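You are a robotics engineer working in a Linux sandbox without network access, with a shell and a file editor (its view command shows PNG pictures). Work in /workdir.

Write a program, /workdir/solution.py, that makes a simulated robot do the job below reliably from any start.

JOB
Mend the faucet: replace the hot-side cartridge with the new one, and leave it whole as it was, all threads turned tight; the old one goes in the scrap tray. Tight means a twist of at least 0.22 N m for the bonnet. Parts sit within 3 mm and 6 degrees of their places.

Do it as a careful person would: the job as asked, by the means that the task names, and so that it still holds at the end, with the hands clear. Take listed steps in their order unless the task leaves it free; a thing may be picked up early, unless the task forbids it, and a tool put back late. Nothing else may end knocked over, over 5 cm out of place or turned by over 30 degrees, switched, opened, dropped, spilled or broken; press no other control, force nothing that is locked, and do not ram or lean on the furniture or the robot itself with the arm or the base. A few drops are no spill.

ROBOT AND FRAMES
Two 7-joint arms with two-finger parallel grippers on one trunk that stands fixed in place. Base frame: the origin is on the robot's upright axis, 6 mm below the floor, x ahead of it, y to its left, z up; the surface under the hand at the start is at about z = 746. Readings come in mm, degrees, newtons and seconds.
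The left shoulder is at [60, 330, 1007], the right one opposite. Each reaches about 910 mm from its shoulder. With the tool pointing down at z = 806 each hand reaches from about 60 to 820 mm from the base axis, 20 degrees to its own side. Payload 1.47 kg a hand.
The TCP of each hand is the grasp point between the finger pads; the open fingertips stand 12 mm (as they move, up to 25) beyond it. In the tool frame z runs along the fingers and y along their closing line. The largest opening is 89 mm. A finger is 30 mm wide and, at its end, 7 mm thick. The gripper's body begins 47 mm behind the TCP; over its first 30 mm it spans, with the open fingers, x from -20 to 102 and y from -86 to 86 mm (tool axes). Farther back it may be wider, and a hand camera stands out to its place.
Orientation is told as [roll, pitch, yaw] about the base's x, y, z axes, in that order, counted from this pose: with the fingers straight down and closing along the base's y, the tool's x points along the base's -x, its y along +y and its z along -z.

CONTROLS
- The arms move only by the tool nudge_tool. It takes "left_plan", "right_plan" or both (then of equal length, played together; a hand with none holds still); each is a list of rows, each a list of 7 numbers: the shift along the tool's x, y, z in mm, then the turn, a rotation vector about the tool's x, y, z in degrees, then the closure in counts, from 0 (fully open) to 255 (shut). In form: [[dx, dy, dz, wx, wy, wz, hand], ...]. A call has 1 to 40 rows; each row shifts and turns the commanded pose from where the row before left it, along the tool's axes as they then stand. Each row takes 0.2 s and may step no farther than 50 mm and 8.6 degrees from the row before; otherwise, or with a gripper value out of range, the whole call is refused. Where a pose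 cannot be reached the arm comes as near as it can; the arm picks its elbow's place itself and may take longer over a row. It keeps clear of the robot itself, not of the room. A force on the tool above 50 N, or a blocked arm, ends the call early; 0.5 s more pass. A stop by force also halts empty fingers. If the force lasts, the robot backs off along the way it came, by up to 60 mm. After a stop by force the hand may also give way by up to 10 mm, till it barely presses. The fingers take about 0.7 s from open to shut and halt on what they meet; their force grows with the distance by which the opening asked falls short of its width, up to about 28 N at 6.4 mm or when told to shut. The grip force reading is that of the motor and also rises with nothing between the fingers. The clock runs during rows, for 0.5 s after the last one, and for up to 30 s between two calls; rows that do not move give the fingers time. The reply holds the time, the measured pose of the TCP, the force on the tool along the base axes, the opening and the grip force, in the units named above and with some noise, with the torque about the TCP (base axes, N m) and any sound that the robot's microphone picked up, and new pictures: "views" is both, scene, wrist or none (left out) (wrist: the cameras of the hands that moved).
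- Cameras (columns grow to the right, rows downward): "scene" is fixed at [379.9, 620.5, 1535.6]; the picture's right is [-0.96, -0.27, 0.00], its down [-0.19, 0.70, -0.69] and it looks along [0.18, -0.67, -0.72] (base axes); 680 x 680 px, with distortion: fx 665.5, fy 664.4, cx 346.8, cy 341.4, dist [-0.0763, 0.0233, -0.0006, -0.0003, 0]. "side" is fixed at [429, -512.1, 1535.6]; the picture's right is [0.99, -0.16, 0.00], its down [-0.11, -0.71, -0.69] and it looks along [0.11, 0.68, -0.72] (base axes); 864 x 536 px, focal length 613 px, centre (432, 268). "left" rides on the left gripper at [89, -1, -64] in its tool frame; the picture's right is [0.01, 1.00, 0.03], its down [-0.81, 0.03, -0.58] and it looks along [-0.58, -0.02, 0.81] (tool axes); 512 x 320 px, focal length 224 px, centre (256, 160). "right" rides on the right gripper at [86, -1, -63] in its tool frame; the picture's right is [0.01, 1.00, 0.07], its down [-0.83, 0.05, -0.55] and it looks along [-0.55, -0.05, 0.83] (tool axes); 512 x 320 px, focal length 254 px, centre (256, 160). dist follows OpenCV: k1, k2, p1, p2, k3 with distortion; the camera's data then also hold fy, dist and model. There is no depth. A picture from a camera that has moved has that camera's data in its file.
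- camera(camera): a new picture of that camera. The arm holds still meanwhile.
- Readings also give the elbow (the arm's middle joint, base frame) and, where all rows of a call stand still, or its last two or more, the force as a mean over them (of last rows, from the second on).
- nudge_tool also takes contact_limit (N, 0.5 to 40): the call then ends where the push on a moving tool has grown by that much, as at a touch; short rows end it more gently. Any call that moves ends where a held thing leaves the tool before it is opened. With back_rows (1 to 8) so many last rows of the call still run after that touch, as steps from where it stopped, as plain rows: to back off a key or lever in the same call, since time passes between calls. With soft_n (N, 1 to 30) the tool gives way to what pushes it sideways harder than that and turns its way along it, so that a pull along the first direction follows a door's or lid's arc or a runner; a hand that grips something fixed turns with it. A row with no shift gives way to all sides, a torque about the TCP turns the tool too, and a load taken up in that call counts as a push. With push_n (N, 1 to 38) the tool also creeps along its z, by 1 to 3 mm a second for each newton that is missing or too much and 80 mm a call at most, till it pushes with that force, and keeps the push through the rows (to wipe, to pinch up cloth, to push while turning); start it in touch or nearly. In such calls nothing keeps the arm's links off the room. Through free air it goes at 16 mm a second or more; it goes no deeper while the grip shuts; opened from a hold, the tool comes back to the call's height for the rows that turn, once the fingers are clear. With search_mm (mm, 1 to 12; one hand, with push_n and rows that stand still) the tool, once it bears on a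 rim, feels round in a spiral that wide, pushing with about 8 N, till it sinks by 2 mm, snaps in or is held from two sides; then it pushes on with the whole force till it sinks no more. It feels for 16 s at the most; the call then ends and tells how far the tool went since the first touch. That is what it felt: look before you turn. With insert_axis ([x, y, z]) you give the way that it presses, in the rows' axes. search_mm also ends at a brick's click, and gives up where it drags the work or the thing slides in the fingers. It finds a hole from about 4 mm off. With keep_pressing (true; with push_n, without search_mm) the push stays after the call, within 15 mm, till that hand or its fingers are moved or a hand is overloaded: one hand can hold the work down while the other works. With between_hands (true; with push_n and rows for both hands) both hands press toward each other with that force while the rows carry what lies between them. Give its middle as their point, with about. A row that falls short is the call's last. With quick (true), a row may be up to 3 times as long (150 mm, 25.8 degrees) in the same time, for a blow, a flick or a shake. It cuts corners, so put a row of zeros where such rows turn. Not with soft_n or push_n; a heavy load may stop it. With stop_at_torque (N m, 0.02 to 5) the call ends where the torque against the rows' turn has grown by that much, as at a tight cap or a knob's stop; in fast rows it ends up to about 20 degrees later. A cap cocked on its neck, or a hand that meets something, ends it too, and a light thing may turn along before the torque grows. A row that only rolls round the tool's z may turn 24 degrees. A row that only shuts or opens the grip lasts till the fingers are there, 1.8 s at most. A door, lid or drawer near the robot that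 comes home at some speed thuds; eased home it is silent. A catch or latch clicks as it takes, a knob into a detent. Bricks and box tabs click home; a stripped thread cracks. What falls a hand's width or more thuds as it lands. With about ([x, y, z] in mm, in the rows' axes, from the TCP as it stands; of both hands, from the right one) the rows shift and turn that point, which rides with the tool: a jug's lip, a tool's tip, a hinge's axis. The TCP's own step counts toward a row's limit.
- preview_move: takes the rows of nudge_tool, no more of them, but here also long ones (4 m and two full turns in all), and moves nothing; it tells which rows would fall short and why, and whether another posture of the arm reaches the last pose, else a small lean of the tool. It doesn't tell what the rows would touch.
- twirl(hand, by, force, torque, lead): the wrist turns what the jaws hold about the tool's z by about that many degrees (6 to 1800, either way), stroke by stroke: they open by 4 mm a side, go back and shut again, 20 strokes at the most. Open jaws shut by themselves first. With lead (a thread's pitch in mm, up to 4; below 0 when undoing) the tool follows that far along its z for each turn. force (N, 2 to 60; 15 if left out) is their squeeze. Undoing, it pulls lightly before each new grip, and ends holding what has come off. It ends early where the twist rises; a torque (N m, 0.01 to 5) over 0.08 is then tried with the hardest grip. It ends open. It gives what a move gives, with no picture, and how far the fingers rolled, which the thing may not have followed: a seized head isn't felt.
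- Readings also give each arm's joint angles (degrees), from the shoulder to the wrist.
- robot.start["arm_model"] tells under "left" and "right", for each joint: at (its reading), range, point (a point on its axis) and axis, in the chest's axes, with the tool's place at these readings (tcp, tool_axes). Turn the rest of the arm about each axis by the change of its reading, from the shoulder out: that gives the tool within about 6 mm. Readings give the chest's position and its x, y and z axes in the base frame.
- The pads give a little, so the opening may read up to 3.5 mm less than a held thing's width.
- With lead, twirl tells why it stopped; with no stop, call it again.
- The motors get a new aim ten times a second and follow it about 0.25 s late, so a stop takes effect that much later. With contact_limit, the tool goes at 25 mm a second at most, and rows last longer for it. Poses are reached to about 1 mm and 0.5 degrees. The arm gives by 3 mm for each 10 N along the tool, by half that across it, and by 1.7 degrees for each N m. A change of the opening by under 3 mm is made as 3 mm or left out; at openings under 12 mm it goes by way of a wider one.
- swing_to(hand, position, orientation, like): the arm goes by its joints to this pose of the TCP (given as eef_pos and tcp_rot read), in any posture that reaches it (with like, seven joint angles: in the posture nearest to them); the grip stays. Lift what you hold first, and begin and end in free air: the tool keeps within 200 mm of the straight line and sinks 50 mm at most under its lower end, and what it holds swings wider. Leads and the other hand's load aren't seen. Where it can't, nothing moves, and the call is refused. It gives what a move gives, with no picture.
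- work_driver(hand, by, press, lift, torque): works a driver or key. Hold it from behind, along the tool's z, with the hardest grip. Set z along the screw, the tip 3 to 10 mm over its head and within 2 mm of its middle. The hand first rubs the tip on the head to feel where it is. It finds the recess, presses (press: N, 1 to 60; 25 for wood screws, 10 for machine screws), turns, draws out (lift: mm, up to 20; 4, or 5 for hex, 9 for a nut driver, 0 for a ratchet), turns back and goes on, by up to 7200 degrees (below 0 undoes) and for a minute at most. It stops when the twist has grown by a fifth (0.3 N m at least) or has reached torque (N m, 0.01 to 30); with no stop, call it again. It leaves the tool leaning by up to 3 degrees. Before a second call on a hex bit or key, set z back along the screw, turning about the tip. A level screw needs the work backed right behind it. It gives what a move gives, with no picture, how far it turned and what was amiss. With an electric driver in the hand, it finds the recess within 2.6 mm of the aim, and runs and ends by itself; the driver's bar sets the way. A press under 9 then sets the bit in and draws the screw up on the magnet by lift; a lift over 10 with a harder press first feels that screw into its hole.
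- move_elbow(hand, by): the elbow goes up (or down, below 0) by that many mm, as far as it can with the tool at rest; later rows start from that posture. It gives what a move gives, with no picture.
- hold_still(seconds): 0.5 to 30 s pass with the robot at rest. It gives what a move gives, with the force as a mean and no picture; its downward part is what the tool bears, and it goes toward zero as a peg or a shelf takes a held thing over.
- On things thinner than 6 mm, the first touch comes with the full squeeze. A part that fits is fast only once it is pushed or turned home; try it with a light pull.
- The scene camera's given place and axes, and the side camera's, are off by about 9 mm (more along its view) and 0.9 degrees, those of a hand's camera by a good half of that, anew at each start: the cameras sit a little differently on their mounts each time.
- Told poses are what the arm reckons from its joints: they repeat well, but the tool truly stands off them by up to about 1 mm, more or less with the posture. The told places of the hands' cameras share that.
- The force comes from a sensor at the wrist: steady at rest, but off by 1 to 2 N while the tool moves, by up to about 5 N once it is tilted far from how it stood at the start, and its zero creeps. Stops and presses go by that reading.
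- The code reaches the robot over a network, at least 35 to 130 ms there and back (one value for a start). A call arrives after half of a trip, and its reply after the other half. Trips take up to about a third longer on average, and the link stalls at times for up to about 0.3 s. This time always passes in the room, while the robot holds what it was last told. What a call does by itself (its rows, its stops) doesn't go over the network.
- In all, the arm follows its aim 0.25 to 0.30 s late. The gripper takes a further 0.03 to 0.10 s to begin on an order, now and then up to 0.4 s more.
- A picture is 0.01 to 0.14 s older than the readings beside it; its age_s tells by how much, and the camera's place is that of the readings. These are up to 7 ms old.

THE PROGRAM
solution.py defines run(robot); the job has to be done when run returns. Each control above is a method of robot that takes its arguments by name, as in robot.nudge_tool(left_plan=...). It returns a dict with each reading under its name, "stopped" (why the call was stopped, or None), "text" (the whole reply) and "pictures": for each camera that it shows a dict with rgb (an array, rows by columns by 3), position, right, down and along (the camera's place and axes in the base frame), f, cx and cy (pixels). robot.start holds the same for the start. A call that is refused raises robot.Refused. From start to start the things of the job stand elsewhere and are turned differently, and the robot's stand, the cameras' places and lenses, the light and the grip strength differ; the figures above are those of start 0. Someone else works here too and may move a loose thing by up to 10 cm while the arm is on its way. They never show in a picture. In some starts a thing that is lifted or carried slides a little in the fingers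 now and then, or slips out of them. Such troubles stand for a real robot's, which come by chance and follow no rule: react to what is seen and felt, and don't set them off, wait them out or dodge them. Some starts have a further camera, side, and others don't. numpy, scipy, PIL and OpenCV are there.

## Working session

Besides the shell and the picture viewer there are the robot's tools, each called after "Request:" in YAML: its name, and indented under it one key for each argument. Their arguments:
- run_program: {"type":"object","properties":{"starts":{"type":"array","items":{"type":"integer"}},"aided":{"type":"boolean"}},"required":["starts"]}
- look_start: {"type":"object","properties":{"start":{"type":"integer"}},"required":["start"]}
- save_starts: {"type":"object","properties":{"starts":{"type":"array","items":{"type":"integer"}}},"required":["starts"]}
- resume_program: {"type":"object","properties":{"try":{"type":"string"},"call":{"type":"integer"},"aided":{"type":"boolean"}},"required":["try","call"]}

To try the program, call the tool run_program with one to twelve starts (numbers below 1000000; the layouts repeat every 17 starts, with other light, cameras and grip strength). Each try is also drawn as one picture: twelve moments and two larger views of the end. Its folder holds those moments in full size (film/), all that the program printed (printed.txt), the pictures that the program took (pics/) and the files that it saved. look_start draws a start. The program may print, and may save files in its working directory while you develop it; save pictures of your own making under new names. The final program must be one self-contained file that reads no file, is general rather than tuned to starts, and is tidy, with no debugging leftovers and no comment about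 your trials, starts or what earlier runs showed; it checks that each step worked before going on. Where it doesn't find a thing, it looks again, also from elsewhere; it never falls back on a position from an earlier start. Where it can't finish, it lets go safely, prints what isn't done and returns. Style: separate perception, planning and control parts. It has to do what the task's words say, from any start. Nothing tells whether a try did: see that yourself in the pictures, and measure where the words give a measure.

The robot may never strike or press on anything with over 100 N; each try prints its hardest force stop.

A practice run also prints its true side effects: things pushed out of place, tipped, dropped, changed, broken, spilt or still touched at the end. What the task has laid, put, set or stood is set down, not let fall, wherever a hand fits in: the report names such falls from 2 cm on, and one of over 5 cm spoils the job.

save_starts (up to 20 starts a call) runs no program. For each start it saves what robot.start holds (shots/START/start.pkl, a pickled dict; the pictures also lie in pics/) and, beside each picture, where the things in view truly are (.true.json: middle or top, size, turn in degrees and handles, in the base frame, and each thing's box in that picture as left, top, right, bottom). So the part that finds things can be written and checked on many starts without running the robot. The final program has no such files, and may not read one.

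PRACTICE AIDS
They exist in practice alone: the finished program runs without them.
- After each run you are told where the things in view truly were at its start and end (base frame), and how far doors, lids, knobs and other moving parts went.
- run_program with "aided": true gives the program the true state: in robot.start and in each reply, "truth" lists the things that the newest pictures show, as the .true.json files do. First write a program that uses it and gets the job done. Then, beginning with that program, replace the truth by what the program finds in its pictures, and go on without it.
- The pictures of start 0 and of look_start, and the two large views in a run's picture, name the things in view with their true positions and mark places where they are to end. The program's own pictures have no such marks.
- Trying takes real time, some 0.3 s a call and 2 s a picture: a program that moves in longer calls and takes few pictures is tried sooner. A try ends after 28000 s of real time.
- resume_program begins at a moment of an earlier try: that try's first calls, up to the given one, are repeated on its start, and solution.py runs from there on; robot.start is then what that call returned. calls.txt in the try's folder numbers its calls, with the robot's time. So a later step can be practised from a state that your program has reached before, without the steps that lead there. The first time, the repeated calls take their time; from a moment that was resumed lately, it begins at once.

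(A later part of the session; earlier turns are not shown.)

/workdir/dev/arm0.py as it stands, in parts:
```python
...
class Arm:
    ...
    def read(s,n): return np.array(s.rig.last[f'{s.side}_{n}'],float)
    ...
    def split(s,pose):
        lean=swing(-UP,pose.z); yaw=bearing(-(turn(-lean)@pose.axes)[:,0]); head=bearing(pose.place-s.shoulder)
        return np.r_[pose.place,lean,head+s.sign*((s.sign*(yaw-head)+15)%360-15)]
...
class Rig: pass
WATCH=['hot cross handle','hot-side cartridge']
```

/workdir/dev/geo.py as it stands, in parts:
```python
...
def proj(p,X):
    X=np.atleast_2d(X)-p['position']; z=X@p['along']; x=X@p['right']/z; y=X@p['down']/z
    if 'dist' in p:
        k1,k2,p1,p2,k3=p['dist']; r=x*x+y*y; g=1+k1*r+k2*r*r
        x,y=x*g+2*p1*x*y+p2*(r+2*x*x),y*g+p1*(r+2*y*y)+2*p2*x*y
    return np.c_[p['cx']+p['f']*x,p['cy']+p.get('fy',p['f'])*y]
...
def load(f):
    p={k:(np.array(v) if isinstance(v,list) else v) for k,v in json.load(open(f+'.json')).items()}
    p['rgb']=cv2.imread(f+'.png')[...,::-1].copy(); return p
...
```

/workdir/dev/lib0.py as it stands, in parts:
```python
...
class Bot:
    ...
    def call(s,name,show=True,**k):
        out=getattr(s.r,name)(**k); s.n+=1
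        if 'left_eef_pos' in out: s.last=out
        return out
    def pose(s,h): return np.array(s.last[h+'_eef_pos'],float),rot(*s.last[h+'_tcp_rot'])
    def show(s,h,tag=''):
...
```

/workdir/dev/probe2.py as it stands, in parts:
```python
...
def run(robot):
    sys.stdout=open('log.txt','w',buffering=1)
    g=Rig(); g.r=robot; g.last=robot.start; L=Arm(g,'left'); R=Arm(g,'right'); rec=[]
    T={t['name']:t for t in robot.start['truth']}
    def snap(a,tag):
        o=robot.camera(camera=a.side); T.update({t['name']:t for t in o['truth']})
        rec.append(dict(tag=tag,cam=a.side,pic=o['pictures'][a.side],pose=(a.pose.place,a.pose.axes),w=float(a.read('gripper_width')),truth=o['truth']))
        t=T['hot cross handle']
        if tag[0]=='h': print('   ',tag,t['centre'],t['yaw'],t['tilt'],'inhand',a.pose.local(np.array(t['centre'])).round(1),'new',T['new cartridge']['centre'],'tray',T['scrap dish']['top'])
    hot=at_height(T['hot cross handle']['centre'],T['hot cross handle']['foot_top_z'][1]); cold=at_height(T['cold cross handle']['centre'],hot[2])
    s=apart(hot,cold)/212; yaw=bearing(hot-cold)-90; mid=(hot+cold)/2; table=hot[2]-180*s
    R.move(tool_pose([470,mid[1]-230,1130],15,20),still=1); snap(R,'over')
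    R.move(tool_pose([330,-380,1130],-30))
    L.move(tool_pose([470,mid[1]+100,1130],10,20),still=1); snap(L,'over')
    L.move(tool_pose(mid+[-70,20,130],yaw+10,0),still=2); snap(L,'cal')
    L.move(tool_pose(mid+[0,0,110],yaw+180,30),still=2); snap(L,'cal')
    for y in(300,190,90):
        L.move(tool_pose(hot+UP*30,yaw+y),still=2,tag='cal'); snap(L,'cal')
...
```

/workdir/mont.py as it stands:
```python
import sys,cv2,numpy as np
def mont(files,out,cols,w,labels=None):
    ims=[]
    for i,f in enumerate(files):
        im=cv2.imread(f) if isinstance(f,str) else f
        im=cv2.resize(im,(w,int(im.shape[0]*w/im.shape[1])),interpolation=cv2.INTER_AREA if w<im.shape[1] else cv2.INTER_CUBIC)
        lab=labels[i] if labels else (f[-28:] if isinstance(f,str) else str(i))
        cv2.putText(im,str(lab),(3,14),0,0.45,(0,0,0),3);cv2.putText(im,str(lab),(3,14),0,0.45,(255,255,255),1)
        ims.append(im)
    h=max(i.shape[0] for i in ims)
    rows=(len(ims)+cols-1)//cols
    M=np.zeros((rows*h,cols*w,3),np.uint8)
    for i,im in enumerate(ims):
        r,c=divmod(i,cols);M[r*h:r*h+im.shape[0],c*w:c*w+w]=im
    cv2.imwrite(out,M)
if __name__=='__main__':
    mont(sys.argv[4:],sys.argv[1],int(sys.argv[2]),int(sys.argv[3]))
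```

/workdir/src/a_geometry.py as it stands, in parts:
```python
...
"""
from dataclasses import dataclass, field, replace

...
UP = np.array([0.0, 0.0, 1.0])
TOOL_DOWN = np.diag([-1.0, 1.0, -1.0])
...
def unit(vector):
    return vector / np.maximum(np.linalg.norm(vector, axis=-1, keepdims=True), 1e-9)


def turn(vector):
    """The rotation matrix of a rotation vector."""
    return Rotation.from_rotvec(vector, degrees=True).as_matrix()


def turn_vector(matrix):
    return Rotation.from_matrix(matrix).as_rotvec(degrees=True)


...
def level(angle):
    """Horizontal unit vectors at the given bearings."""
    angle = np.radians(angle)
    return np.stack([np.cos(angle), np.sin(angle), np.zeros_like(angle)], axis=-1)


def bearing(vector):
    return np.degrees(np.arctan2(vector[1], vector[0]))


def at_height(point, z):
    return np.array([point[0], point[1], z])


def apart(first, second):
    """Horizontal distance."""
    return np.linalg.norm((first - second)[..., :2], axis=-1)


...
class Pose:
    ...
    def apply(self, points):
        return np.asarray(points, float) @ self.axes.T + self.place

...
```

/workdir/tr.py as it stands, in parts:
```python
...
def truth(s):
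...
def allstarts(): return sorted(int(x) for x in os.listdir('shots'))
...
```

View /workdir/my/m.png

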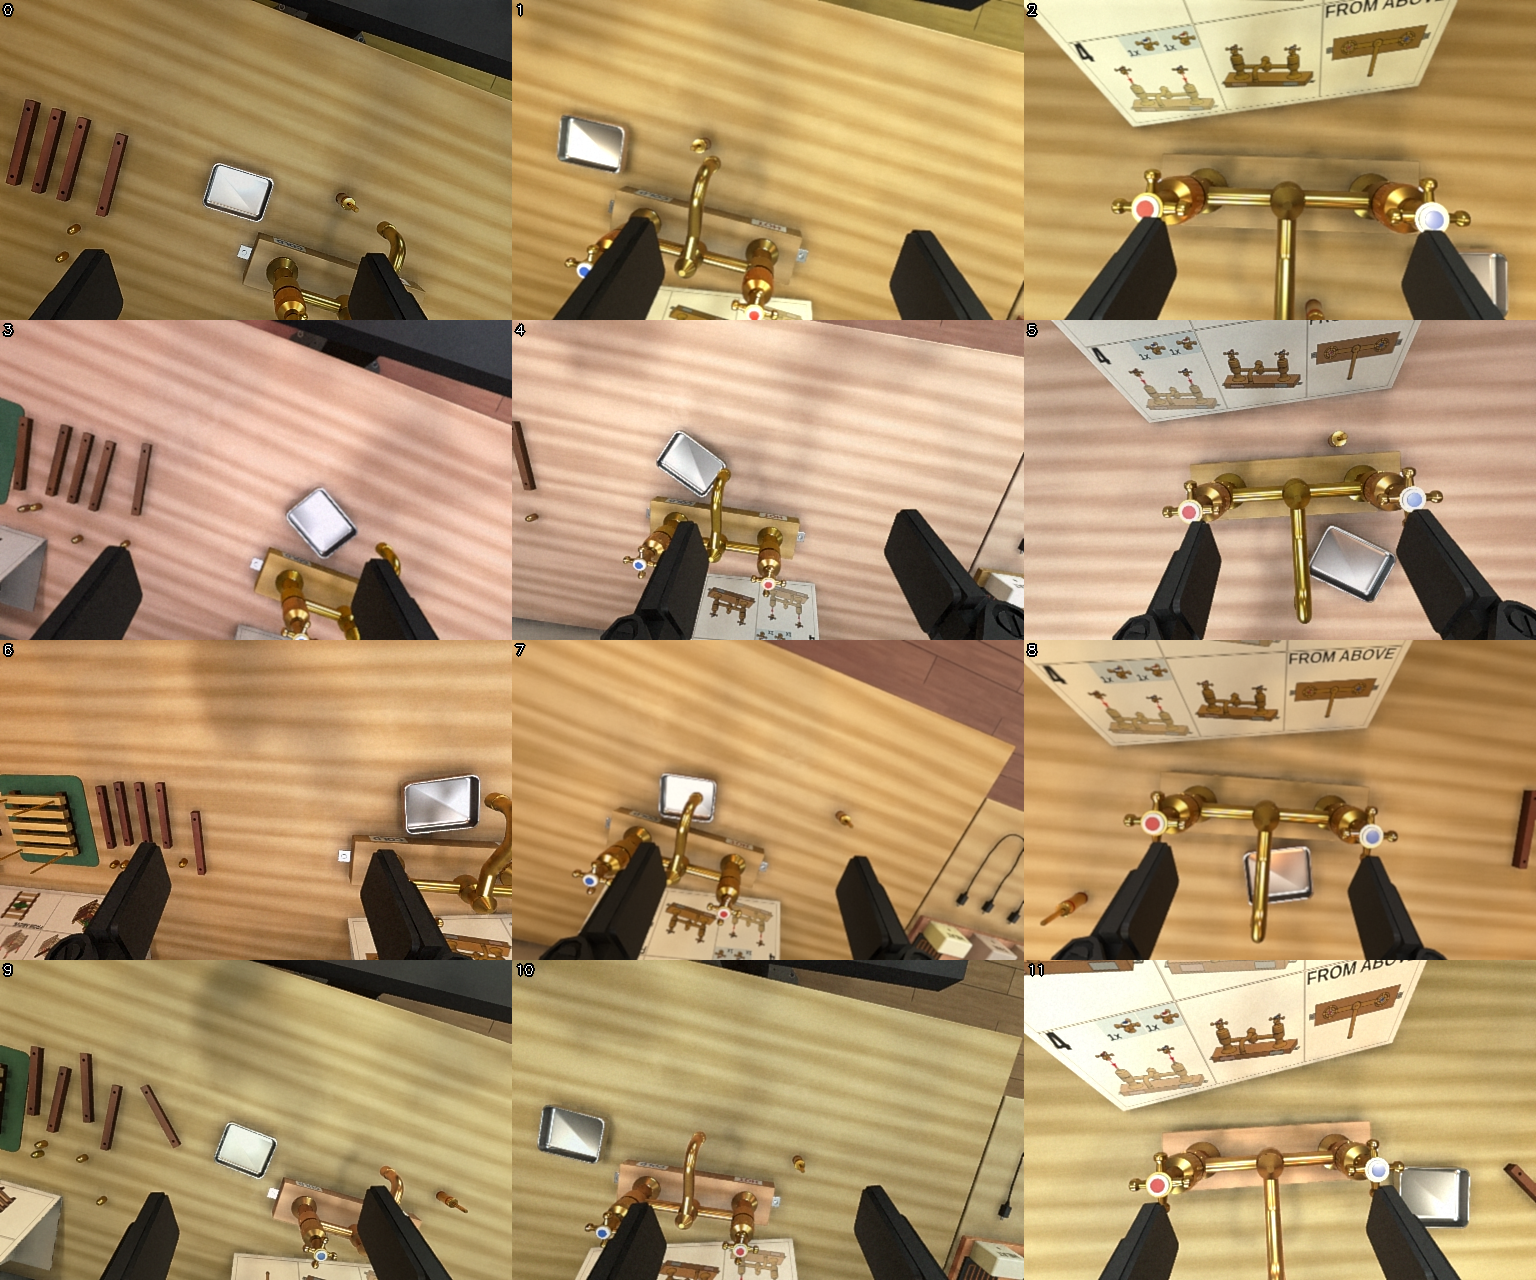

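```bash
cd /workdir && cat > src/b_models.py <<'E'
# ======================================================================================
# Models of the things. They are given for a faucet whose handles are 200 mm apart; the
# true size is measured.
# ======================================================================================

BENCH_Z = 746.0
HANDLE_SPACING = 200.0
CAP_HEIGHT = 170.0
CAP_RADIUS = 6.3
BLOCK_HALF = np.array([44.0, 157.0])
BLOCK_HEIGHT = 24.0
TRAY_HEIGHT = 22.0
TRAY_FLOOR = 4.0
LEAFLET_WIDTH = 420.0
LEAFLET_SLOPE = 0.5


def line(start, end, spacing):
    start, end = np.array(start, float), np.array(end, float)
    return np.linspace(start, end, int(np.linalg.norm((end - start)[:3]) / spacing) + 2)


class Lathe:
    """A solid of revolution. Profile rows: height, radius, whether that ring shows as a line."""

    def __init__(self, profile, scale, frame=None):
        profile = np.array(profile, float)
        self.z, self.r = profile[:, :2].T * scale
        self.marked = profile[:, 2] > 0
        self.frame = frame or Pose(np.zeros(3))
        counts = (6 + 2.4 * self.r).astype(int)
        self.ring = np.repeat(np.arange(len(counts)), counts)
        self.out = level(np.concatenate([np.arange(n) * 360 / n for n in counts]))
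        self.rings = self.out * self.r[self.ring, None] + UP * self.z[self.ring, None]

    def contains(self, points):
        local = self.frame.local(points)
        limit = np.interp(local[..., 2], self.z, self.r, left=0, right=0)
        return np.hypot(local[..., 0], local[..., 1]) < limit - 0.25

    def contour(self, eye):
        """Points and tangents of the outline and of the marked rings, as seen from eye."""
        eye = self.frame.local(eye)
        dz = np.diff(np.r_[self.z[0], self.z, self.z[-1]])
        dr = np.diff(np.r_[0, self.r, 0])
        sight = eye - self.rings
        radial = np.sum(sight * self.out, axis=1)
        below, above = (dz[i] * radial - dr[i] * sight[:, 2] > 0 for i in (self.ring, self.ring + 1))
        shown = (below != above) | (self.marked[self.ring] & below)
        points, tangents = [self.rings[shown]], [self.out[shown][:, [1, 0, 2]] * [-1, 1, 0]]
        for z, r, rise, flare in zip(self.z, self.r, dz[1:-1], dr[1:-1]):
            cosine = (r + flare * (eye[2] - z) / max(rise, 1e-6)) / max(np.hypot(*eye[:2]), 1e-6)
            if rise < 1.5 or abs(cosine) >= 1:
                continue
            count = int(np.hypot(rise, flare) / 2.5) + 1
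            share = (np.arange(count)[:, None] + 0.5) / count
            for out in level(bearing(eye) + np.degrees(np.arccos(cosine)) * np.array([-1, 1])):
                points.append(out * (r + share * flare) + UP * (z + share * rise))
                tangents.append(np.tile(unit(out * flare + UP * rise), (count, 1)))
        return self.frame.apply(np.vstack(points)), np.vstack(tangents) @ self.frame.axes.T


class Shape:
    """A turned part. Its frame stands at the middle of its foot, z along its axis."""

    def __init__(self, lathes):
        self.lathes = lathes
        self.points = np.vstack([lathe.frame.apply(lathe.rings) for lathe in lathes])
        self.height = self.points[:, 2].max()
        self.middle = UP * self.height / 2

    def contour(self, eye):
        points, tangents = map(np.vstack, zip(*(lathe.contour(eye) for lathe in self.lathes)))
        probes = points[:, None] + unit(eye - points)[:, None] * np.geomspace(1, 55, 18)[:, None]
        hidden = np.any([lathe.contains(probes) for lathe in self.lathes], axis=(0, 2))
        return points[~hidden], tangents[~hidden]


class Rim:
    """The rim of a tray. Its frame lies on the bench, under the rim's middle."""

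    def __init__(self, length, width):
        self.half = np.array([length, width]) / 2
        self.middle = UP * TRAY_HEIGHT
        x, y = self.half
        sides = [line([9 - x, s * y, 0], [x - 9, s * y, 0], 3) for s in (-1, 1)]
        sides += [line([s * x, 9 - y, 0], [s * x, y - 9, 0], 2) for s in (-1, 1)]
        self.rim = np.vstack(sides) + self.middle
        self.tangents = np.vstack([np.tile(unit(s[1] - s[0]), (len(s), 1)) for s in sides])
        self.points = np.vstack([self.rim, self.rim - self.middle])

    def contour(self, _eye):
        return self.rim, self.tangents


def resting(shape, axes, middle, floor):
    """The pose in which a shape, turned so, rests on a floor with its middle over a point."""
    place = middle - axes @ shape.middle
    return Pose(at_height(place, floor - (shape.points @ axes[2]).min()), axes)


def cartridge_shape(scale):
    return Shape([Lathe([(0, 10.6, 1), (27, 10.8, 0), (34, 10.6, 1), (34, 4, 1), (66, 4, 0),
                         (67, 3, 0)], scale)])


def bonnet_shape(scale):
    return Shape([Lathe([(0, 16, 1), (0, 21, 1), (19, 21, 0), (24.5, 20, 1), (29.5, 10.3, 1),
                         (35.2, 8.7, 1), (35.2, 4.6, 1)], scale)])


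def handle_shape(scale):
    hub = Lathe([(0, 4.5, 1), (0, 9.8, 1), (5, 9.6, 0), (14, 7.2, 0), (22, 10.6, 0), (23.5, 10.6, 1),
                 (26.6, 8.6, 0), (27.2, CAP_RADIUS, 1)], scale)
    spoke = [(6, 3.7, 0), (19.5, 3.1, 0), (21.8, 5.3, 0), (26, 5.4, 0), (28.5, 3, 0)]
    frames = [Pose(UP * 18 * scale, turn(UP * yaw) @ turn([0, 90, 0])) for yaw in (0, 90, 180, 270)]
    return Shape([hub] + [Lathe(spoke, scale, frame) for frame in frames])


class Faucet:
    """The fixed body of the faucet, placed by the caps of its two handles.

    Its frame lies on the bench between the pillars, with x pointing away from the spout.
    """

    def __init__(self, hot, cold):
        self.hot, self.cold = hot, cold
        self.scale = apart(hot, cold) / HANDLE_SPACING
        self.bench = (hot[2] + cold[2]) / 2 - CAP_HEIGHT * self.scale
        self.yaw = bearing(hot - cold) % 180 - 90
        self.frame = Pose(at_height((hot + cold) / 2, self.bench), turn(UP * self.yaw))
        self.block_top = self.bench + BLOCK_HEIGHT * self.scale
        cold_y = 100 * np.sign(self.frame.local(cold)[1])
        chains = [[(0, -100, 85, 10), (0, 100, 85, 10)], [(0, 0, 85, 19), (0, 0, 116, 17)],
                  [(0, 0, 113, 10), (-42, 0, 117, 10), (-86, 0, 138, 10), (-112, 0, 141, 11),
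                   (-136, 0, 126, 11), (-140, 0, 102, 13)],
                  [(0, cold_y, 112, 22), (0, cold_y, 122, 22), (0, cold_y, 140, 11), (0, cold_y, 164, 12)],
                  [(-24, cold_y, 161, 6), (24, cold_y, 161, 6)],
                  [(0, cold_y - 24, 161, 6), (0, cold_y + 24, 161, 6)]]
        chains += [[(0, y, 20, 28), (0, y, 45, 15), (0, y, 80, 20), (0, y, 96, 20)] for y in (-100, 100)]
        balls = np.vstack([line(a, b, 5) for chain in chains for a, b in zip(chain, chain[1:])])
        self.balls = np.c_[self.frame.apply(balls[:, :3] * self.scale), balls[:, 3] * self.scale]

    def on_axis(self, height):
        """The point on the hot side's axis at a height of the model."""
        return at_height(self.hot, self.bench + height * self.scale)

    def off_block(self, points):
        """How far points lie outside the block's footprint."""
        return (np.abs(self.frame.local(points)[..., :2]) - BLOCK_HALF * self.scale).max(axis=-1)


def fingertip(opening):
    """How far the fingertips stand beyond the TCP."""
    return 25 - 13 * (max(opening, 0) / 89) ** 2.3


def finger_boxes(opening):
    """Boxes (low corner, high corner) in the tool frame that hold the fingers and their links."""
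    tip, gap = fingertip(opening), opening / 2
    one = np.array([[(-15, gap, tip - 12), (15, gap + 7, tip)],
                    [(-15, gap, tip - 50), (15, gap + 14, tip - 10)],
                    [(-15, gap - 2, tip - 65), (15, gap + 28, tip - 42)],
                    [(-15, 0.5 * gap, -100), (15, 52 + 0.8 * gap, tip - 60)]])
    return np.vstack([one, np.sort(one * [1, -1, 1], axis=1)])


BODY_BOXES = np.array([[(-26, -54, -85), (26, 54, -47)],
                       [(-39, -54, -200), (39, 54, -85)],
                       [(-63, -46, -126), (-30, 46, -84)],
                       [(72, -17, -88), (113, 17, -45)],
                       [(30, -8, -115), (85, 8, -72)],
                       [(-55, -55, -300), (55, 55, -195)]], float)


def corners(boxes):
    choice = np.indices((2, 2, 2)).reshape(3, -1).T
    return np.where(choice, boxes[:, 1:], boxes[:, :1])


E
cat > src/c_perception.py <<'E'
# ======================================================================================
# Perception
# ======================================================================================

EDGE_BINS = 16


def sample(image, pixels):
    """Bilinear values of an image at (column, row) positions; zero outside it."""
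    flat = np.clip(pixels, -9, 9999).reshape(len(pixels), -1, 2).astype(np.float32)
    return cv2.remap(image, flat, None, cv2.INTER_LINEAR).reshape(pixels.shape[:-1] + image.shape[2:])


class View:
    """A picture with its camera. For a hand camera, tool and opening tell where the fingers are."""

    def __init__(self, picture, tool=None, opening=0.0):
        self.rgb = picture["rgb"]
        self.size = np.array(self.rgb.shape[1::-1])
        axes = np.array([picture[key] for key in ("right", "down", "along")], float).T
        self.told = self.camera = Pose(np.array(picture["position"], float), axes)
        self.focal = np.array([picture["f"], picture.get("fy", picture["f"])])
        self.centre = np.array([picture["cx"], picture["cy"]]) - 0.5
        self.bend = np.array(picture.get("dist", (0, 0))[:2], float)
        self.tool, self.opening = tool, opening

    def correct(self, mount):
        """Take the camera's error on its mount into account."""
        self.camera = self.told @ mount
        return self

    def _stretch(self, flat):
        square = np.minimum(np.sum(flat ** 2, axis=-1, keepdims=True), 2.5)
        return 1 + square * (self.bend[0] + square * self.bend[1])

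    def project(self, points):
        local = self.camera.local(points)
        flat = local[..., :2] / np.maximum(local[..., 2:], 1.0)
        return flat * self._stretch(flat) * self.focal + self.centre

    def ray(self, pixels):
        flat = seen = (np.asarray(pixels) - self.centre) / self.focal
        for _ in range(4):
            flat = seen / self._stretch(flat)
        return unit(np.concatenate([flat, np.ones_like(flat[..., :1])], axis=-1) @ self.camera.axes.T)

    def on_level(self, pixels, z):
        """Where the rays through pixels meet the level z."""
        rays = self.ray(pixels)
        return self.camera.place + rays * (z - self.camera.place[2]) / np.minimum(rays[..., 2:], -1e-3)

    def pixel_size(self, points):
        return np.maximum(self.camera.local(points)[..., 2], 1.0) / self.focal[0]

    @cached_property
    def log(self):
        return np.log(cv2.GaussianBlur(self.rgb.astype(np.float32), (0, 0), 0.7) + 20)

    @cached_property
    def clear(self):
        """One where the picture shows the room, zero where it shows the fingers."""
        mask = np.zeros(self.rgb.shape[:2], np.uint8)
        mask[2:-2, 2:-2] = 1
        if self.tool is not None:
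            for box in corners(finger_boxes(self.opening)):
                outline = cv2.convexHull(self.project(self.tool.apply(box)).astype(np.int32))
                cv2.fillConvexPoly(mask, outline, 0)
        return cv2.erode(mask, np.ones((7, 7), np.uint8)).astype(np.float32)

    def clear_of(self, balls):
        """The same mask with some balls (x, y, z, radius) taken out as well."""
        mask = self.clear.copy()
        sight = unit(balls[:, :3] - self.camera.place)
        side = unit(np.cross(sight, self.camera.axes[:, 1]))
        cosine, sine = level(np.arange(0, 360, 30.0)).T[:2, :, None]
        for ball, a, b in zip(balls, side, np.cross(sight, side)):
            if self.camera.local(ball[:3])[2] > 1.5 * ball[3]:
                outline = self.project(ball[:3] + (ball[3] + 2) * (cosine * a + sine * b))
                cv2.fillConvexPoly(mask, np.round(outline).astype(np.int32), 0)
        return mask

    @cached_property
    def tensor(self):
        """The products xx, xy and yy of the colour gradient."""
        gx, gy = (cv2.Scharr(self.log, cv2.CV_32F, *order) / 32 for order in ((1, 0), (0, 1)))
        return np.dstack([np.sum(a * b, axis=2) for a, b in ((gx, gx), (gx, gy), (gy, gy))])

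    @cached_property
    def grain(self):
        """The squared gradient that noise and the bench's grain stay under."""
        return max(5 * np.median(self.tensor[..., 0] + self.tensor[..., 2]), 0.05 ** 2)

    def edge_match(self, tensor, normals):
        """The gradient across the normals, and from 0 to 1 how much it is like an edge there."""
        x, y = normals[..., 0], normals[..., 1]
        across = np.maximum(tensor[..., 0] * x * x + 2 * tensor[..., 1] * x * y + tensor[..., 2] * y * y, 0)
        total = tensor[..., 0] + tensor[..., 2]
        return np.sqrt(across), np.maximum(3 * across - 2 * total, 0) / (total + self.grain)

    @cached_property
    def edge_maps(self):
        normals = level(np.arange(EDGE_BINS) * 180 / EDGE_BINS).astype(np.float32)
        return np.array([cv2.GaussianBlur(self.edge_match(self.tensor, n)[1], (0, 0), 1.0) for n in normals])

    def contour(self, shape, pose):
        """A shape's contour: its points, their pixels and their normals in the picture."""
        points, tangents = shape.contour(pose.local(self.camera.place))
        pixels = self.project(pose.apply(points))
        along = unit(self.project(pose.apply(points + 0.1 * tangents)) - pixels)
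        return points, pixels, along[:, ::-1] * [1, -1]

    def sees(self, points, balls):
        """Which points are in the picture and hidden neither by the fingers nor by the balls."""
        return (sample(self.clear, self.project(points)) > 0.5) & in_sight(self.camera.place, points, balls)


def in_sight(eye, points, balls):
    offsets = balls[:, :3] - eye
    along = unit(points - eye) @ offsets.T
    hit = np.sum(offsets ** 2, axis=1) - along ** 2 < balls[:, 3] ** 2
    return ~np.any(hit & (along > 0) & (along < np.linalg.norm(points - eye, axis=1)[:, None]), axis=1)


def peak_offsets(values, weights, offsets):
    """For each row of values, the offset of its weightiest local maximum, and its column."""
    inner = values[:, 1:-1]
    peaks = (inner >= values[:, :-2]) & (inner > values[:, 2:])
    best = np.argmax(np.where(peaks, weights[:, 1:-1], -1), axis=1) + 1
    rows = np.arange(len(values))
    before, top, after = (values[rows, best + step] for step in (-1, 0, 1))
    fraction = np.clip((after - before) / np.maximum(4 * top - 2 * before - 2 * after, 1e-9), -1, 1)
    return offsets[best] + fraction * (offsets[1] - offsets[0]), best


# ---- The handles' caps, and the hand cameras' places ----------------------------------

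HOT, COLD = 0, 1


def cap_likeness(view, side, pixels, z):
    """How much the picture looks like a red or blue disc in a white ring, lying at level z."""
    ring = level(np.arange(0, 360, 30.0)) * CAP_RADIUS
    spots = view.on_level(pixels, z)[:, None]
    disc, rim = (sample(view.log, view.project(spots + ring * share)) for share in (0.5, 1.3))
    tint = np.array([1, -1.4, 0.4] if side == HOT else [-1, 0, 1])
    whiter = rim.min(axis=2) - disc.min(axis=2)
    tinted = disc @ tint - rim @ tint
    neutral = np.ptp(rim, axis=2).mean(axis=1) < 0.5
    return np.percentile(np.minimum(whiter, tinted), 15, axis=1) * neutral


def cap_candidates(view, side, z):
    """Places on the level z where the picture may show a cap, with their likeness, best first."""
    tint = view.log @ np.float32([1, -1.4, 0.4] if side == HOT else [-1, 0, 1])
    tint = cv2.morphologyEx(tint, cv2.MORPH_TOPHAT, np.ones((45, 45), np.uint8))
    pixels = np.argwhere((tint > 0.15) & (view.clear > 0))[:30000, ::-1]
    found = []
    if len(pixels):
        likeness, spots = cap_likeness(view, side, pixels, z), view.on_level(pixels, z)
        while likeness.max() > 0.06 and len(found) < 6:
            found.append((spots[likeness.argmax()], likeness.max()))
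            likeness[apart(spots, found[-1][0]) < 20] = 0
    return found


def find_caps(views, z):
    """The red and the blue cap on which the views agree best, and how many views show them."""
    pairs = []
    for view in views:
        reds, blues = (cap_candidates(view, side, z) for side in (HOT, COLD))
        pairs += [(np.array([hot, cold]), min(a, b)) for hot, a in reds for cold, b in blues
                  if 0.8 < apart(hot, cold) / HANDLE_SPACING < 1.3]
    if not pairs:
        return None, 0
    places, weights = map(np.array, zip(*pairs))
    agree = apart(places[:, None], places[None]).max(axis=2) < 70
    chosen = agree[np.argmax(agree @ weights)]
    return np.average(places[chosen], axis=0, weights=weights[chosen]), int(chosen.sum())


def cap_pixel(view, side, near, within):
    """The pixel of a cap's exact middle, or None where no whole cap shows near that point."""
    spots = [spot for spot, _ in cap_candidates(view, side, near[2]) if apart(spot, near) < within]
    if not spots:
        return None
    spot, radius = spots[0], CAP_RADIUS
    out = level(np.arange(0, 360, 7.5))
    paleness = np.exp(view.log[..., 1 if side == HOT else 0])
    for span in (3.0, 1.5):
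        radii = radius + np.linspace(-span, span, 25)
        pixels = view.project(spot + out[:, None] * radii[:, None])
        slope = ndimage.gaussian_filter1d(sample(paleness, pixels), 2, axis=1, order=1, mode="nearest")
        edge, _ = peak_offsets(slope, slope, radii)
        circle = least_squares(lambda x: out[:, :2] @ x[:2] + x[2] - edge, [0, 0, radius],
                               loss="cauchy", f_scale=0.2)
        spot, radius = spot + [*circle.x[:2], 0], circle.x[2]
    is_round = np.percentile(np.abs(circle.fun), 75) < 0.3 and 0.7 < radius / CAP_RADIUS < 1.35
    return view.project(spot) if is_round and sample(view.clear, pixels).mean() > 0.9 else None


def adjust(sightings, caps, caps_doubt):
    """The caps' places and the camera's mount error that explain (view, side, pixel) sightings."""
    def unpack(x):
        return caps + x[6:].reshape(2, 3), Pose(x[:3], turn(x[3:6]))

    def misses(x):
        places, mount = unpack(x)
        seen = [(view.correct(mount).project(places[side]) - pixel) * view.pixel_size(places[side]) / 0.25
                for view, side, pixel in sightings]
        seen = np.arcsinh(np.ravel(seen) / 2) * 2
        return np.r_[seen, x[:3] / 4, x[3:6] / 0.5, x[6:] / caps_doubt, (places[0, 2] - places[1, 2]) / 0.4]

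    solution = least_squares(misses, np.zeros(12))
    return *unpack(solution.x), 0.25 * np.sqrt(np.mean(solution.fun[:2 * len(sightings)] ** 2))


# ---- Loose things, found by their contours --------------------------------------------

@dataclass
class Match:
    shape: object
    pose: Pose
    score: float = 0.0

    @property
    def middle(self):
        return self.pose.apply(self.shape.middle)


def scan(view, attitudes, floor, wanted, balls, count=5):
    """The best rough matches in one view for (shape, axes) attitudes that rest on a floor.

    wanted tells for points whether to search there; what the balls cover is left out.
    """
    tile, pad = 40, 140
    mask = view.clear_of(balls)
    maps = np.pad(view.edge_maps * mask + 0.2 * (1 - mask), ((0, 0), (pad, pad), (pad, pad)),
                  constant_values=0.2)
    busy = cv2.dilate(cv2.blur(view.edge_maps.max(axis=0) * mask, (5, 5)), np.ones((tile, tile), np.uint8))
    shifts = np.mgrid[0:tile, 0:tile].reshape(2, -1).T - tile // 2
    shifts = shifts[shifts.sum(axis=1) % 2 == 0]
    stride = np.array([1, maps.shape[2]])
    matches = []
    for centre in np.mgrid[tile // 2:view.size[0]:tile, tile // 2:view.size[1]:tile].reshape(2, -1).T:
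        tried = shifts[wanted(view.on_level(centre + shifts, floor + 15))]
        if not len(tried) or busy[centre[1], centre[0]] < 0.4:
            continue
        for shape, axes in attitudes:
            z = resting(shape, axes, np.zeros(3), floor).apply(shape.middle)[2]
            _, pixels, normals = view.contour(shape, resting(shape, axes, view.on_level(centre, z), floor))
            if np.abs(pixels - centre).max() > pad - tile:
                continue
            bins = np.round(bearing(normals.T) * EDGE_BINS / 180).astype(int) % EDGE_BINS
            cells = bins * maps[0].size + (np.round(pixels).astype(int) + pad) @ stride
            scores = maps.ravel()[cells[:, None] + tried @ stride].mean(axis=0)
            middle = view.on_level(centre + tried[scores.argmax()], z)
            matches.append(Match(shape, resting(shape, axes, middle, floor), scores.max()))
    return distinct(matches, count, alike=2)


def distinct(matches, count, alike=1):
    """The best matches, with at most so many alike ones at one spot."""
    kept = []
    for match in sorted(matches, key=lambda m: -m.score):
        if len(kept) < count and sum(apart(match.middle, other.middle) < 25 for other in kept) < alike:
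            kept.append(match)
    return kept


def edge_offsets(view, shape, pose, balls, span):
    """For the visible contour: points, normals, pixels to the nearest edge, its quality; share seen."""
    points, pixels, normals = view.contour(shape, pose)
    offsets = np.arange(-span, span + 0.1, 0.5)
    tensor = sample(view.tensor, pixels[:, None] + normals[:, None] * offsets[:, None])
    strength, likeness = view.edge_match(tensor, normals[:, None])
    weights = likeness * np.sqrt(strength) * np.exp(-(offsets / span) ** 2)
    miss, column = peak_offsets(strength, weights, offsets)
    quality = likeness[np.arange(len(miss)), column] * (np.abs(miss) < span - 0.4)
    seen = view.sees(pose.apply(points), balls)
    return pose.apply(points)[seen], normals[seen], miss[seen], quality[seen], seen.mean()


def refine(shape, guess, views, balls, doubt, axes=np.eye(3), spans=(6, 4, 3, 2, 2)):
    """Fit a shape's pose to the edges in some views.

    doubt is how far the guess may be off along and about the given axes.
    """
    pivot = guess.apply(shape.middle)
    prior = np.diag(1 / np.square(doubt, dtype=float))
    change, pose = np.zeros(6), guess
    for span in spans:
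        normal, pull = prior.copy(), -prior @ change
        for view in views:
            points, normals, miss, quality, _ = edge_offsets(view, shape, pose, balls, span)
            arms = points - pose.apply(shape.middle)
            motions = list(axes.T) + [np.cross(np.radians(axis), arms) for axis in axes.T]
            pixels = view.project(points)
            slopes = np.array([np.sum((view.project(points + m) - pixels) * normals, axis=1) for m in motions])
            weights = 0.3 * quality / (1 + (3 * miss / span) ** 2)
            normal += (slopes * weights) @ slopes.T
            pull += slopes @ (weights * miss)
        change += np.linalg.solve(normal, pull)
        turned = turn(axes @ change[3:]) @ guess.axes
        pose = Pose(pivot + axes @ change[:3] - turned @ shape.middle, turned)
    return Match(shape, pose, support(shape, pose, views, balls))


def support(shape, pose, views, balls):
    """From 0 to 1, how much of a shape's visible contour lies on edges."""
    agreed = shown = 0.0
    for view in views:
        _, _, miss, quality, share = edge_offsets(view, shape, pose, balls, 3)
        if share > 0.15:
            slack = max(1.2, 0.8 / view.pixel_size(pose.place))
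            agreed += share * np.mean(quality * np.exp(-0.5 * (miss / slack) ** 2))
            shown += share
    return agreed / max(shown, 0.4)


def find_resting(views, attitudes, floor, wanted, balls, doubt):
    """Matches for a thing that rests on a floor, fitted to all the views, best first."""
    rough = [match for view in views for match in scan(view, attitudes, floor, wanted, balls)]
    fitted = [refine(m.shape, m.pose, views, balls, doubt) for m in distinct(rough, 14, alike=3)]
    return distinct(fitted, 5)


def brassiness(views, match, balls):
    """How much redder than blue a part looks along its axis: high for brass, low for lime scale."""
    axis = match.pose.apply(line([0, 0, 5], UP * (match.shape.height - 5), 2))
    colours = np.vstack([sample(view.log, view.project(axis))[view.sees(axis, balls)] for view in views])
    return np.median(colours[:, 0] - colours[:, 2]) if len(colours) else 0.0


# ---- The bench and the leaflet --------------------------------------------------------

def bare_spots(views, faucet, radius):
    """Points of the bench around which the views show nothing but bare wood."""
    cell = 4
    x, y = np.mgrid[-420:120:cell, -560:560:cell]
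    grid = faucet.frame.place + np.dstack([x, y, np.zeros_like(x)])
    bare = np.zeros(x.shape, bool)
    disc = cv2.getStructuringElement(cv2.MORPH_ELLIPSE, (2 * radius // cell + 1,) * 2)
    for view in views:
        detail = np.linalg.norm(view.log - cv2.GaussianBlur(view.log, (0, 0), 2.0), axis=2)
        plain = (cv2.blur(detail, (3, 3)) < 0.04 + 2 * np.median(detail)) * view.clear
        plain = cv2.erode(plain, np.ones((3, 3), np.uint8))
        bare |= cv2.erode((sample(plain, view.project(grid)) > 0.5).astype(np.uint8), disc) > 0
    return grid[::5, ::5][bare[::5, ::5]]


def find_leaflet(views, faucet):
    """The frame of the leaflet's lower edge behind the faucet, x pointing into the leaflet."""
    depths, widths = np.arange(55.0, 300, 1.5), np.arange(-460.0, 460, 10)
    best, found = 0.0, None
    for slant in np.arange(-26, 26.1, 0.5):
        frame = faucet.frame @ Pose(np.zeros(3), turn(UP * slant))
        grid = frame.apply(np.dstack([*np.meshgrid(depths, widths), np.zeros((len(widths), len(depths)))]))
        steps = 0
        for view in views:
            pixels = view.project(grid)
            paler = np.gradient(sample(view.log, pixels)[..., 2], axis=1)
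            steps = steps + np.tanh(paler / 0.06) * sample(view.clear, pixels)
        steps = ndimage.uniform_filter1d(steps, int(LEAFLET_WIDTH / 10), axis=0, mode="constant")
        if steps.max() > best:
            best, found = steps.max(), Pose(grid.reshape(-1, 3)[steps.argmax()], frame.axes)
    return found if best > 0.5 else faucet.frame @ Pose(np.array([120.0, 0, 0]))


E
sed -i 's/^from dataclasses import dataclass, field, replace/from dataclasses import dataclass, field\nfrom functools import cached_property/; /cKDTree/d' src/a_geometry.py
cat > dev/off.py <<'E'
import sys,glob,pickle,time; sys.path[:0]=['/workdir','/workdir/dev']
import mont,tr
for f in sorted(glob.glob('/workdir/src/*.py')): exec(compile(open(f).read(),f,'exec'))
np.set_printoptions(suppress=True,precision=2,linewidth=200)
def mkview(r): return View(r['pic'],Pose(*r['pose']),r['w'])
def overlay(v,ms,S=2,box=None,mask=None):
    im=v.rgb[...,::-1].copy()
    if mask is not None: im[mask<.5]=im[mask<.5]//2+np.uint8([90,0,0])
    im=cv2.resize(im,None,fx=S,fy=S,interpolation=cv2.INTER_CUBIC)
    for i,m in enumerate(ms):
        for q in (v.contour(m.shape,m.pose)[1]+.5)*S-.5:
            if abs(q).max()<1e4: cv2.circle(im,tuple((q*16).astype(int)),12,(0,255,0) if i==0 else (255,0,255),-1,cv2.LINE_AA,4)
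    if box:
        u=np.clip(v.project(ms[0].middle),0,v.size)*S; u=u.astype(int); w=box*S
        im=cv2.copyMakeBorder(im,w,w,w,w,0)[u[1]:u[1]+2*w,u[0]:u[0]+2*w]
    return im
E
cat > /tmp/a.py <<'E'
exec(open('/workdir/dev/off.py').read())
out=[]
for s in tr.allstarts():
    T=tr.truth(s); d=tr.start(s)
    V=[View(p,Pose(np.array(d[c+'_eef_pos']),Rotation.from_euler('xyz',d[c+'_tcp_rot'],degrees=True).as_matrix()@TOOL_DOWN),88.8) if c in('left','right') else View(p) for c,p in d['pictures'].items()]
    tru=np.array([T[n+' cross handle'][0]['centre'] for n in('hot','cold')])
    caps,n=find_caps(V,BENCH_Z+CAP_HEIGHT)
    each=[find_caps([v],BENCH_Z+CAP_HEIGHT)[0] for v in V]
    out.append(f"{s}:{n} {int(apart(caps,tru).max()) if n else None} {[None if c is None else int(apart(c,tru).max()) for c in each]}")
print(' | '.join(out).replace('None','-'))
cal={}
for f in sorted(glob.glob('runs/008*/rec.pkl')+glob.glob('runs/011*/rec.pkl')):
    s=int(f.split('start')[1].split('/')[0]); T=tr.truth(s); rec=pickle.load(open(f,'rb'))
    tru=np.array([at_height(T[n+' cross handle'][0]['centre'],T[n+' cross handle'][0]['foot_top_z'][1]) for n in('hot','cold')])
    S=[];t=time.time();pat=''
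    for r in rec[1:7]:
        v=mkview(r)
        for side in(0,1):
            p=cap_pixel(v,side,tru[side],25); pat+='-' if p is None else 'hc'[side]
            if p is not None:S.append((v,side,p))
        pat+=' '
    caps,mount,rms=adjust(S,tru,30); F=Faucet(*caps); cal[f]=(caps,mount)
    print(s,pat,(caps-tru).ravel().round(1),mount.place.round(1),turn_vector(mount.axes).round(1),round(rms,2),'bench',round(F.bench-T['new cartridge'][0]['foot_top_z'][0],1),round(time.time()-t,1))
pickle.dump({k:(c,m.place,m.axes) for k,(c,m) in cal.items()},open('/tmp/cal.pkl','wb'))
E
python3 /tmp/a.py
```

```text
0:0 - [-, -, -, -] | 1:0 - [-, -, -, -] | 2:1 17 [17, -, -, -] | 3:2 9 [-, 10, -, 5] | 4:0 - [-, -, -, -] | 5:1 23 [442, -, -, 23] | 6:2 308 [-, -, 257, 308] | 7:0 - [-, -, -, -] | 8:1 1028 [-, -, -, 1028] | 9:1 8 [-, -, -, 8] | 10:0 - [-, -, -, -] | 11:1 331 [-, 331, -, -] | 12:1 4 [-, -, -, 4] | 13:1 521 [-, -, 521, -] | 14:0 - [-, -, -, -] | 15:1 612 [-, -, -, 612] | 16:0 - [-, -, -, -] | 17:0 - [-, -, -, -] | 18:0 - [-, -, -, -] | 19:0 - [-, -, -, -] | 20:0 - [-, -, -, -] | 21:0 - [-, -, -, -] | 22:0 - [-, -, -, -] | 23:4 31 [48, -, -, 30] | 24:0 - [-, -, -, -] | 25:0 - [-, -, -, -] | 26:3 5 [4, 3, 12, -] | 27:0 - [-, -, -, -] | 28:0 - [-, -, -, -] | 29:1 3 [-, -, -, 3] | 30:0 - [-, -, -, -] | 31:0 - [-, -, -, -] | 32:0 - [-, -, -, -] | 33:0 - [-, -, -, -] | 34:2 9 [12, 20, -, -] | 36:1 31 [31, -, -, -] | 46:1 433 [433, -, -, -]
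1 -- hc hc h- h- h-  [ 0.7 -0.6 -0.7  1.  -0.3 -0.5] [-0.7 -2.7 -7.6] [-0.5  0.3 -0.2] 0.08 bench -0.7 0.8
2 -- hc h- h- h- h-  [-1.  -2.4  0.  -3.3 -1.   0. ] [-6.  -3.7 -0.8] [-0.2 -0.   0.3] 0.09 bench 0.9 0.9
3 -- hc -c h- h- h-  [ 0.5  0.5  2.  -0.8  0.2  2.1] [-1.7 -2.1  0.6] [-0.1 -0.4  0.2] 0.04 bench 1.7 0.9
4 -- hc -- h- h- h-  [-0.1 -0.   3.1  0.2 -0.8  3.1] [-1.  -0.5 -0.1] [ 0.4 -0.1 -0.2] 0.03 bench 2.6 1.0
5 -- hc -- h- h- h-  [-0.  -1.1  4.1 -1.2  0.4  4.1] [-0.7 -2.2 -1.3] [ 0.3  0.1 -0.2] 0.04 bench 4.6 0.9
6 -- hc -- h- h- h-  [-0.6 -0.5  3.7 -1.8 -3.9  3.7] [-2.2  4.7  2.8] [-0.3 -0.6  0.3] 0.06 bench 0.5 0.9
10 -- hc h- h- -- h-  [-0.7 -0.2  2.1 -2.7 -0.3  2.1] [ 0.8  1.6 -3.3] [-0.1 -0.4 -0.3] 0.02 bench 2.3 0.8
11 h- hc h- h- -- h-  [ 0.4 -0.1  0.7  0.4  0.2  0.7] [ 0.5  5.1 -4. ] [ 0.2  0.3 -0.1] 0.05 bench -0.1 0.8
12 h- hc -- h- -- --  [ 0.6  2.2  0.1 -0.5  2.7  0.1] [-2.2  0.7  0.3] [-0.1 -0.1  0. ] 0.0 bench 1.5 0.7
13 -- hc -c h- -- h-  [-0.   0.3 -1.   0.1  0.1 -1. ] [-2.  -2.  -0.6] [0.1 0.  0.1] 0.01 bench -0.3 1.0
14 -- hc h- h- h- h-  [ 0.3  1.1  1.7 -0.   1.5  1.7] [4.  7.8 0.1] [-0.7 -0.4 -0.1] 0.05 bench 2.3 0.8
15 -- hc h- h- h- h-  [-0.2  0.3  0.3 -0.5 -0.4  0.3] [-1.3  3.7  1.7] [-0.4 -0.2  0.2] 0.06 bench 0.8 0.9
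16 -- hc hc h- h- h-  [-0.2  0.7 -0.7  1.1  0.8 -0.8] [-1.3  4.4  1.3] [ 0.3 -0.  -0.4] 0.08 bench -0.3 0.8
20 -- h- h- h- h- h-  [ 0.5  0.1 -1.7  0.   0.  -1.7] [-1.   4.1  3.1] [0.  0.3 0. ] 0.07 bench -1.9 0.8
23 -- h- h- h- h- h-  [-0.2  1.  -2.3  0.   0.  -2.3] [ 3.4 -0.1 -2.5] [ 0.2  0.2 -0.4] 0.06 bench -3.4 0.9
7 -- hc -- h- h- h-  [-0.1 -0.2  3.4 -0.3  0.4  3.4] [4.8 0.6 0.9] [ 0.4 -0.1 -0.2] 0.06 bench 4.7 0.8
8 -- hc h- h- h- h-  [ 0.2  0.4 -0.4  0.2  0.5 -0.4] [-0.4 -0.2 -2.4] [-0.1 -0.3 -0.1] 0.05 bench -0.0 0.7
9 -- hc hc h- h- h-  [ 0.3 -0.6 -0.3  1.1 -0.2 -0.2] [ 0.4 -1.5 -2.6] [-0.4  0.1  0.3] 0.07 bench 0.4 0.8
```

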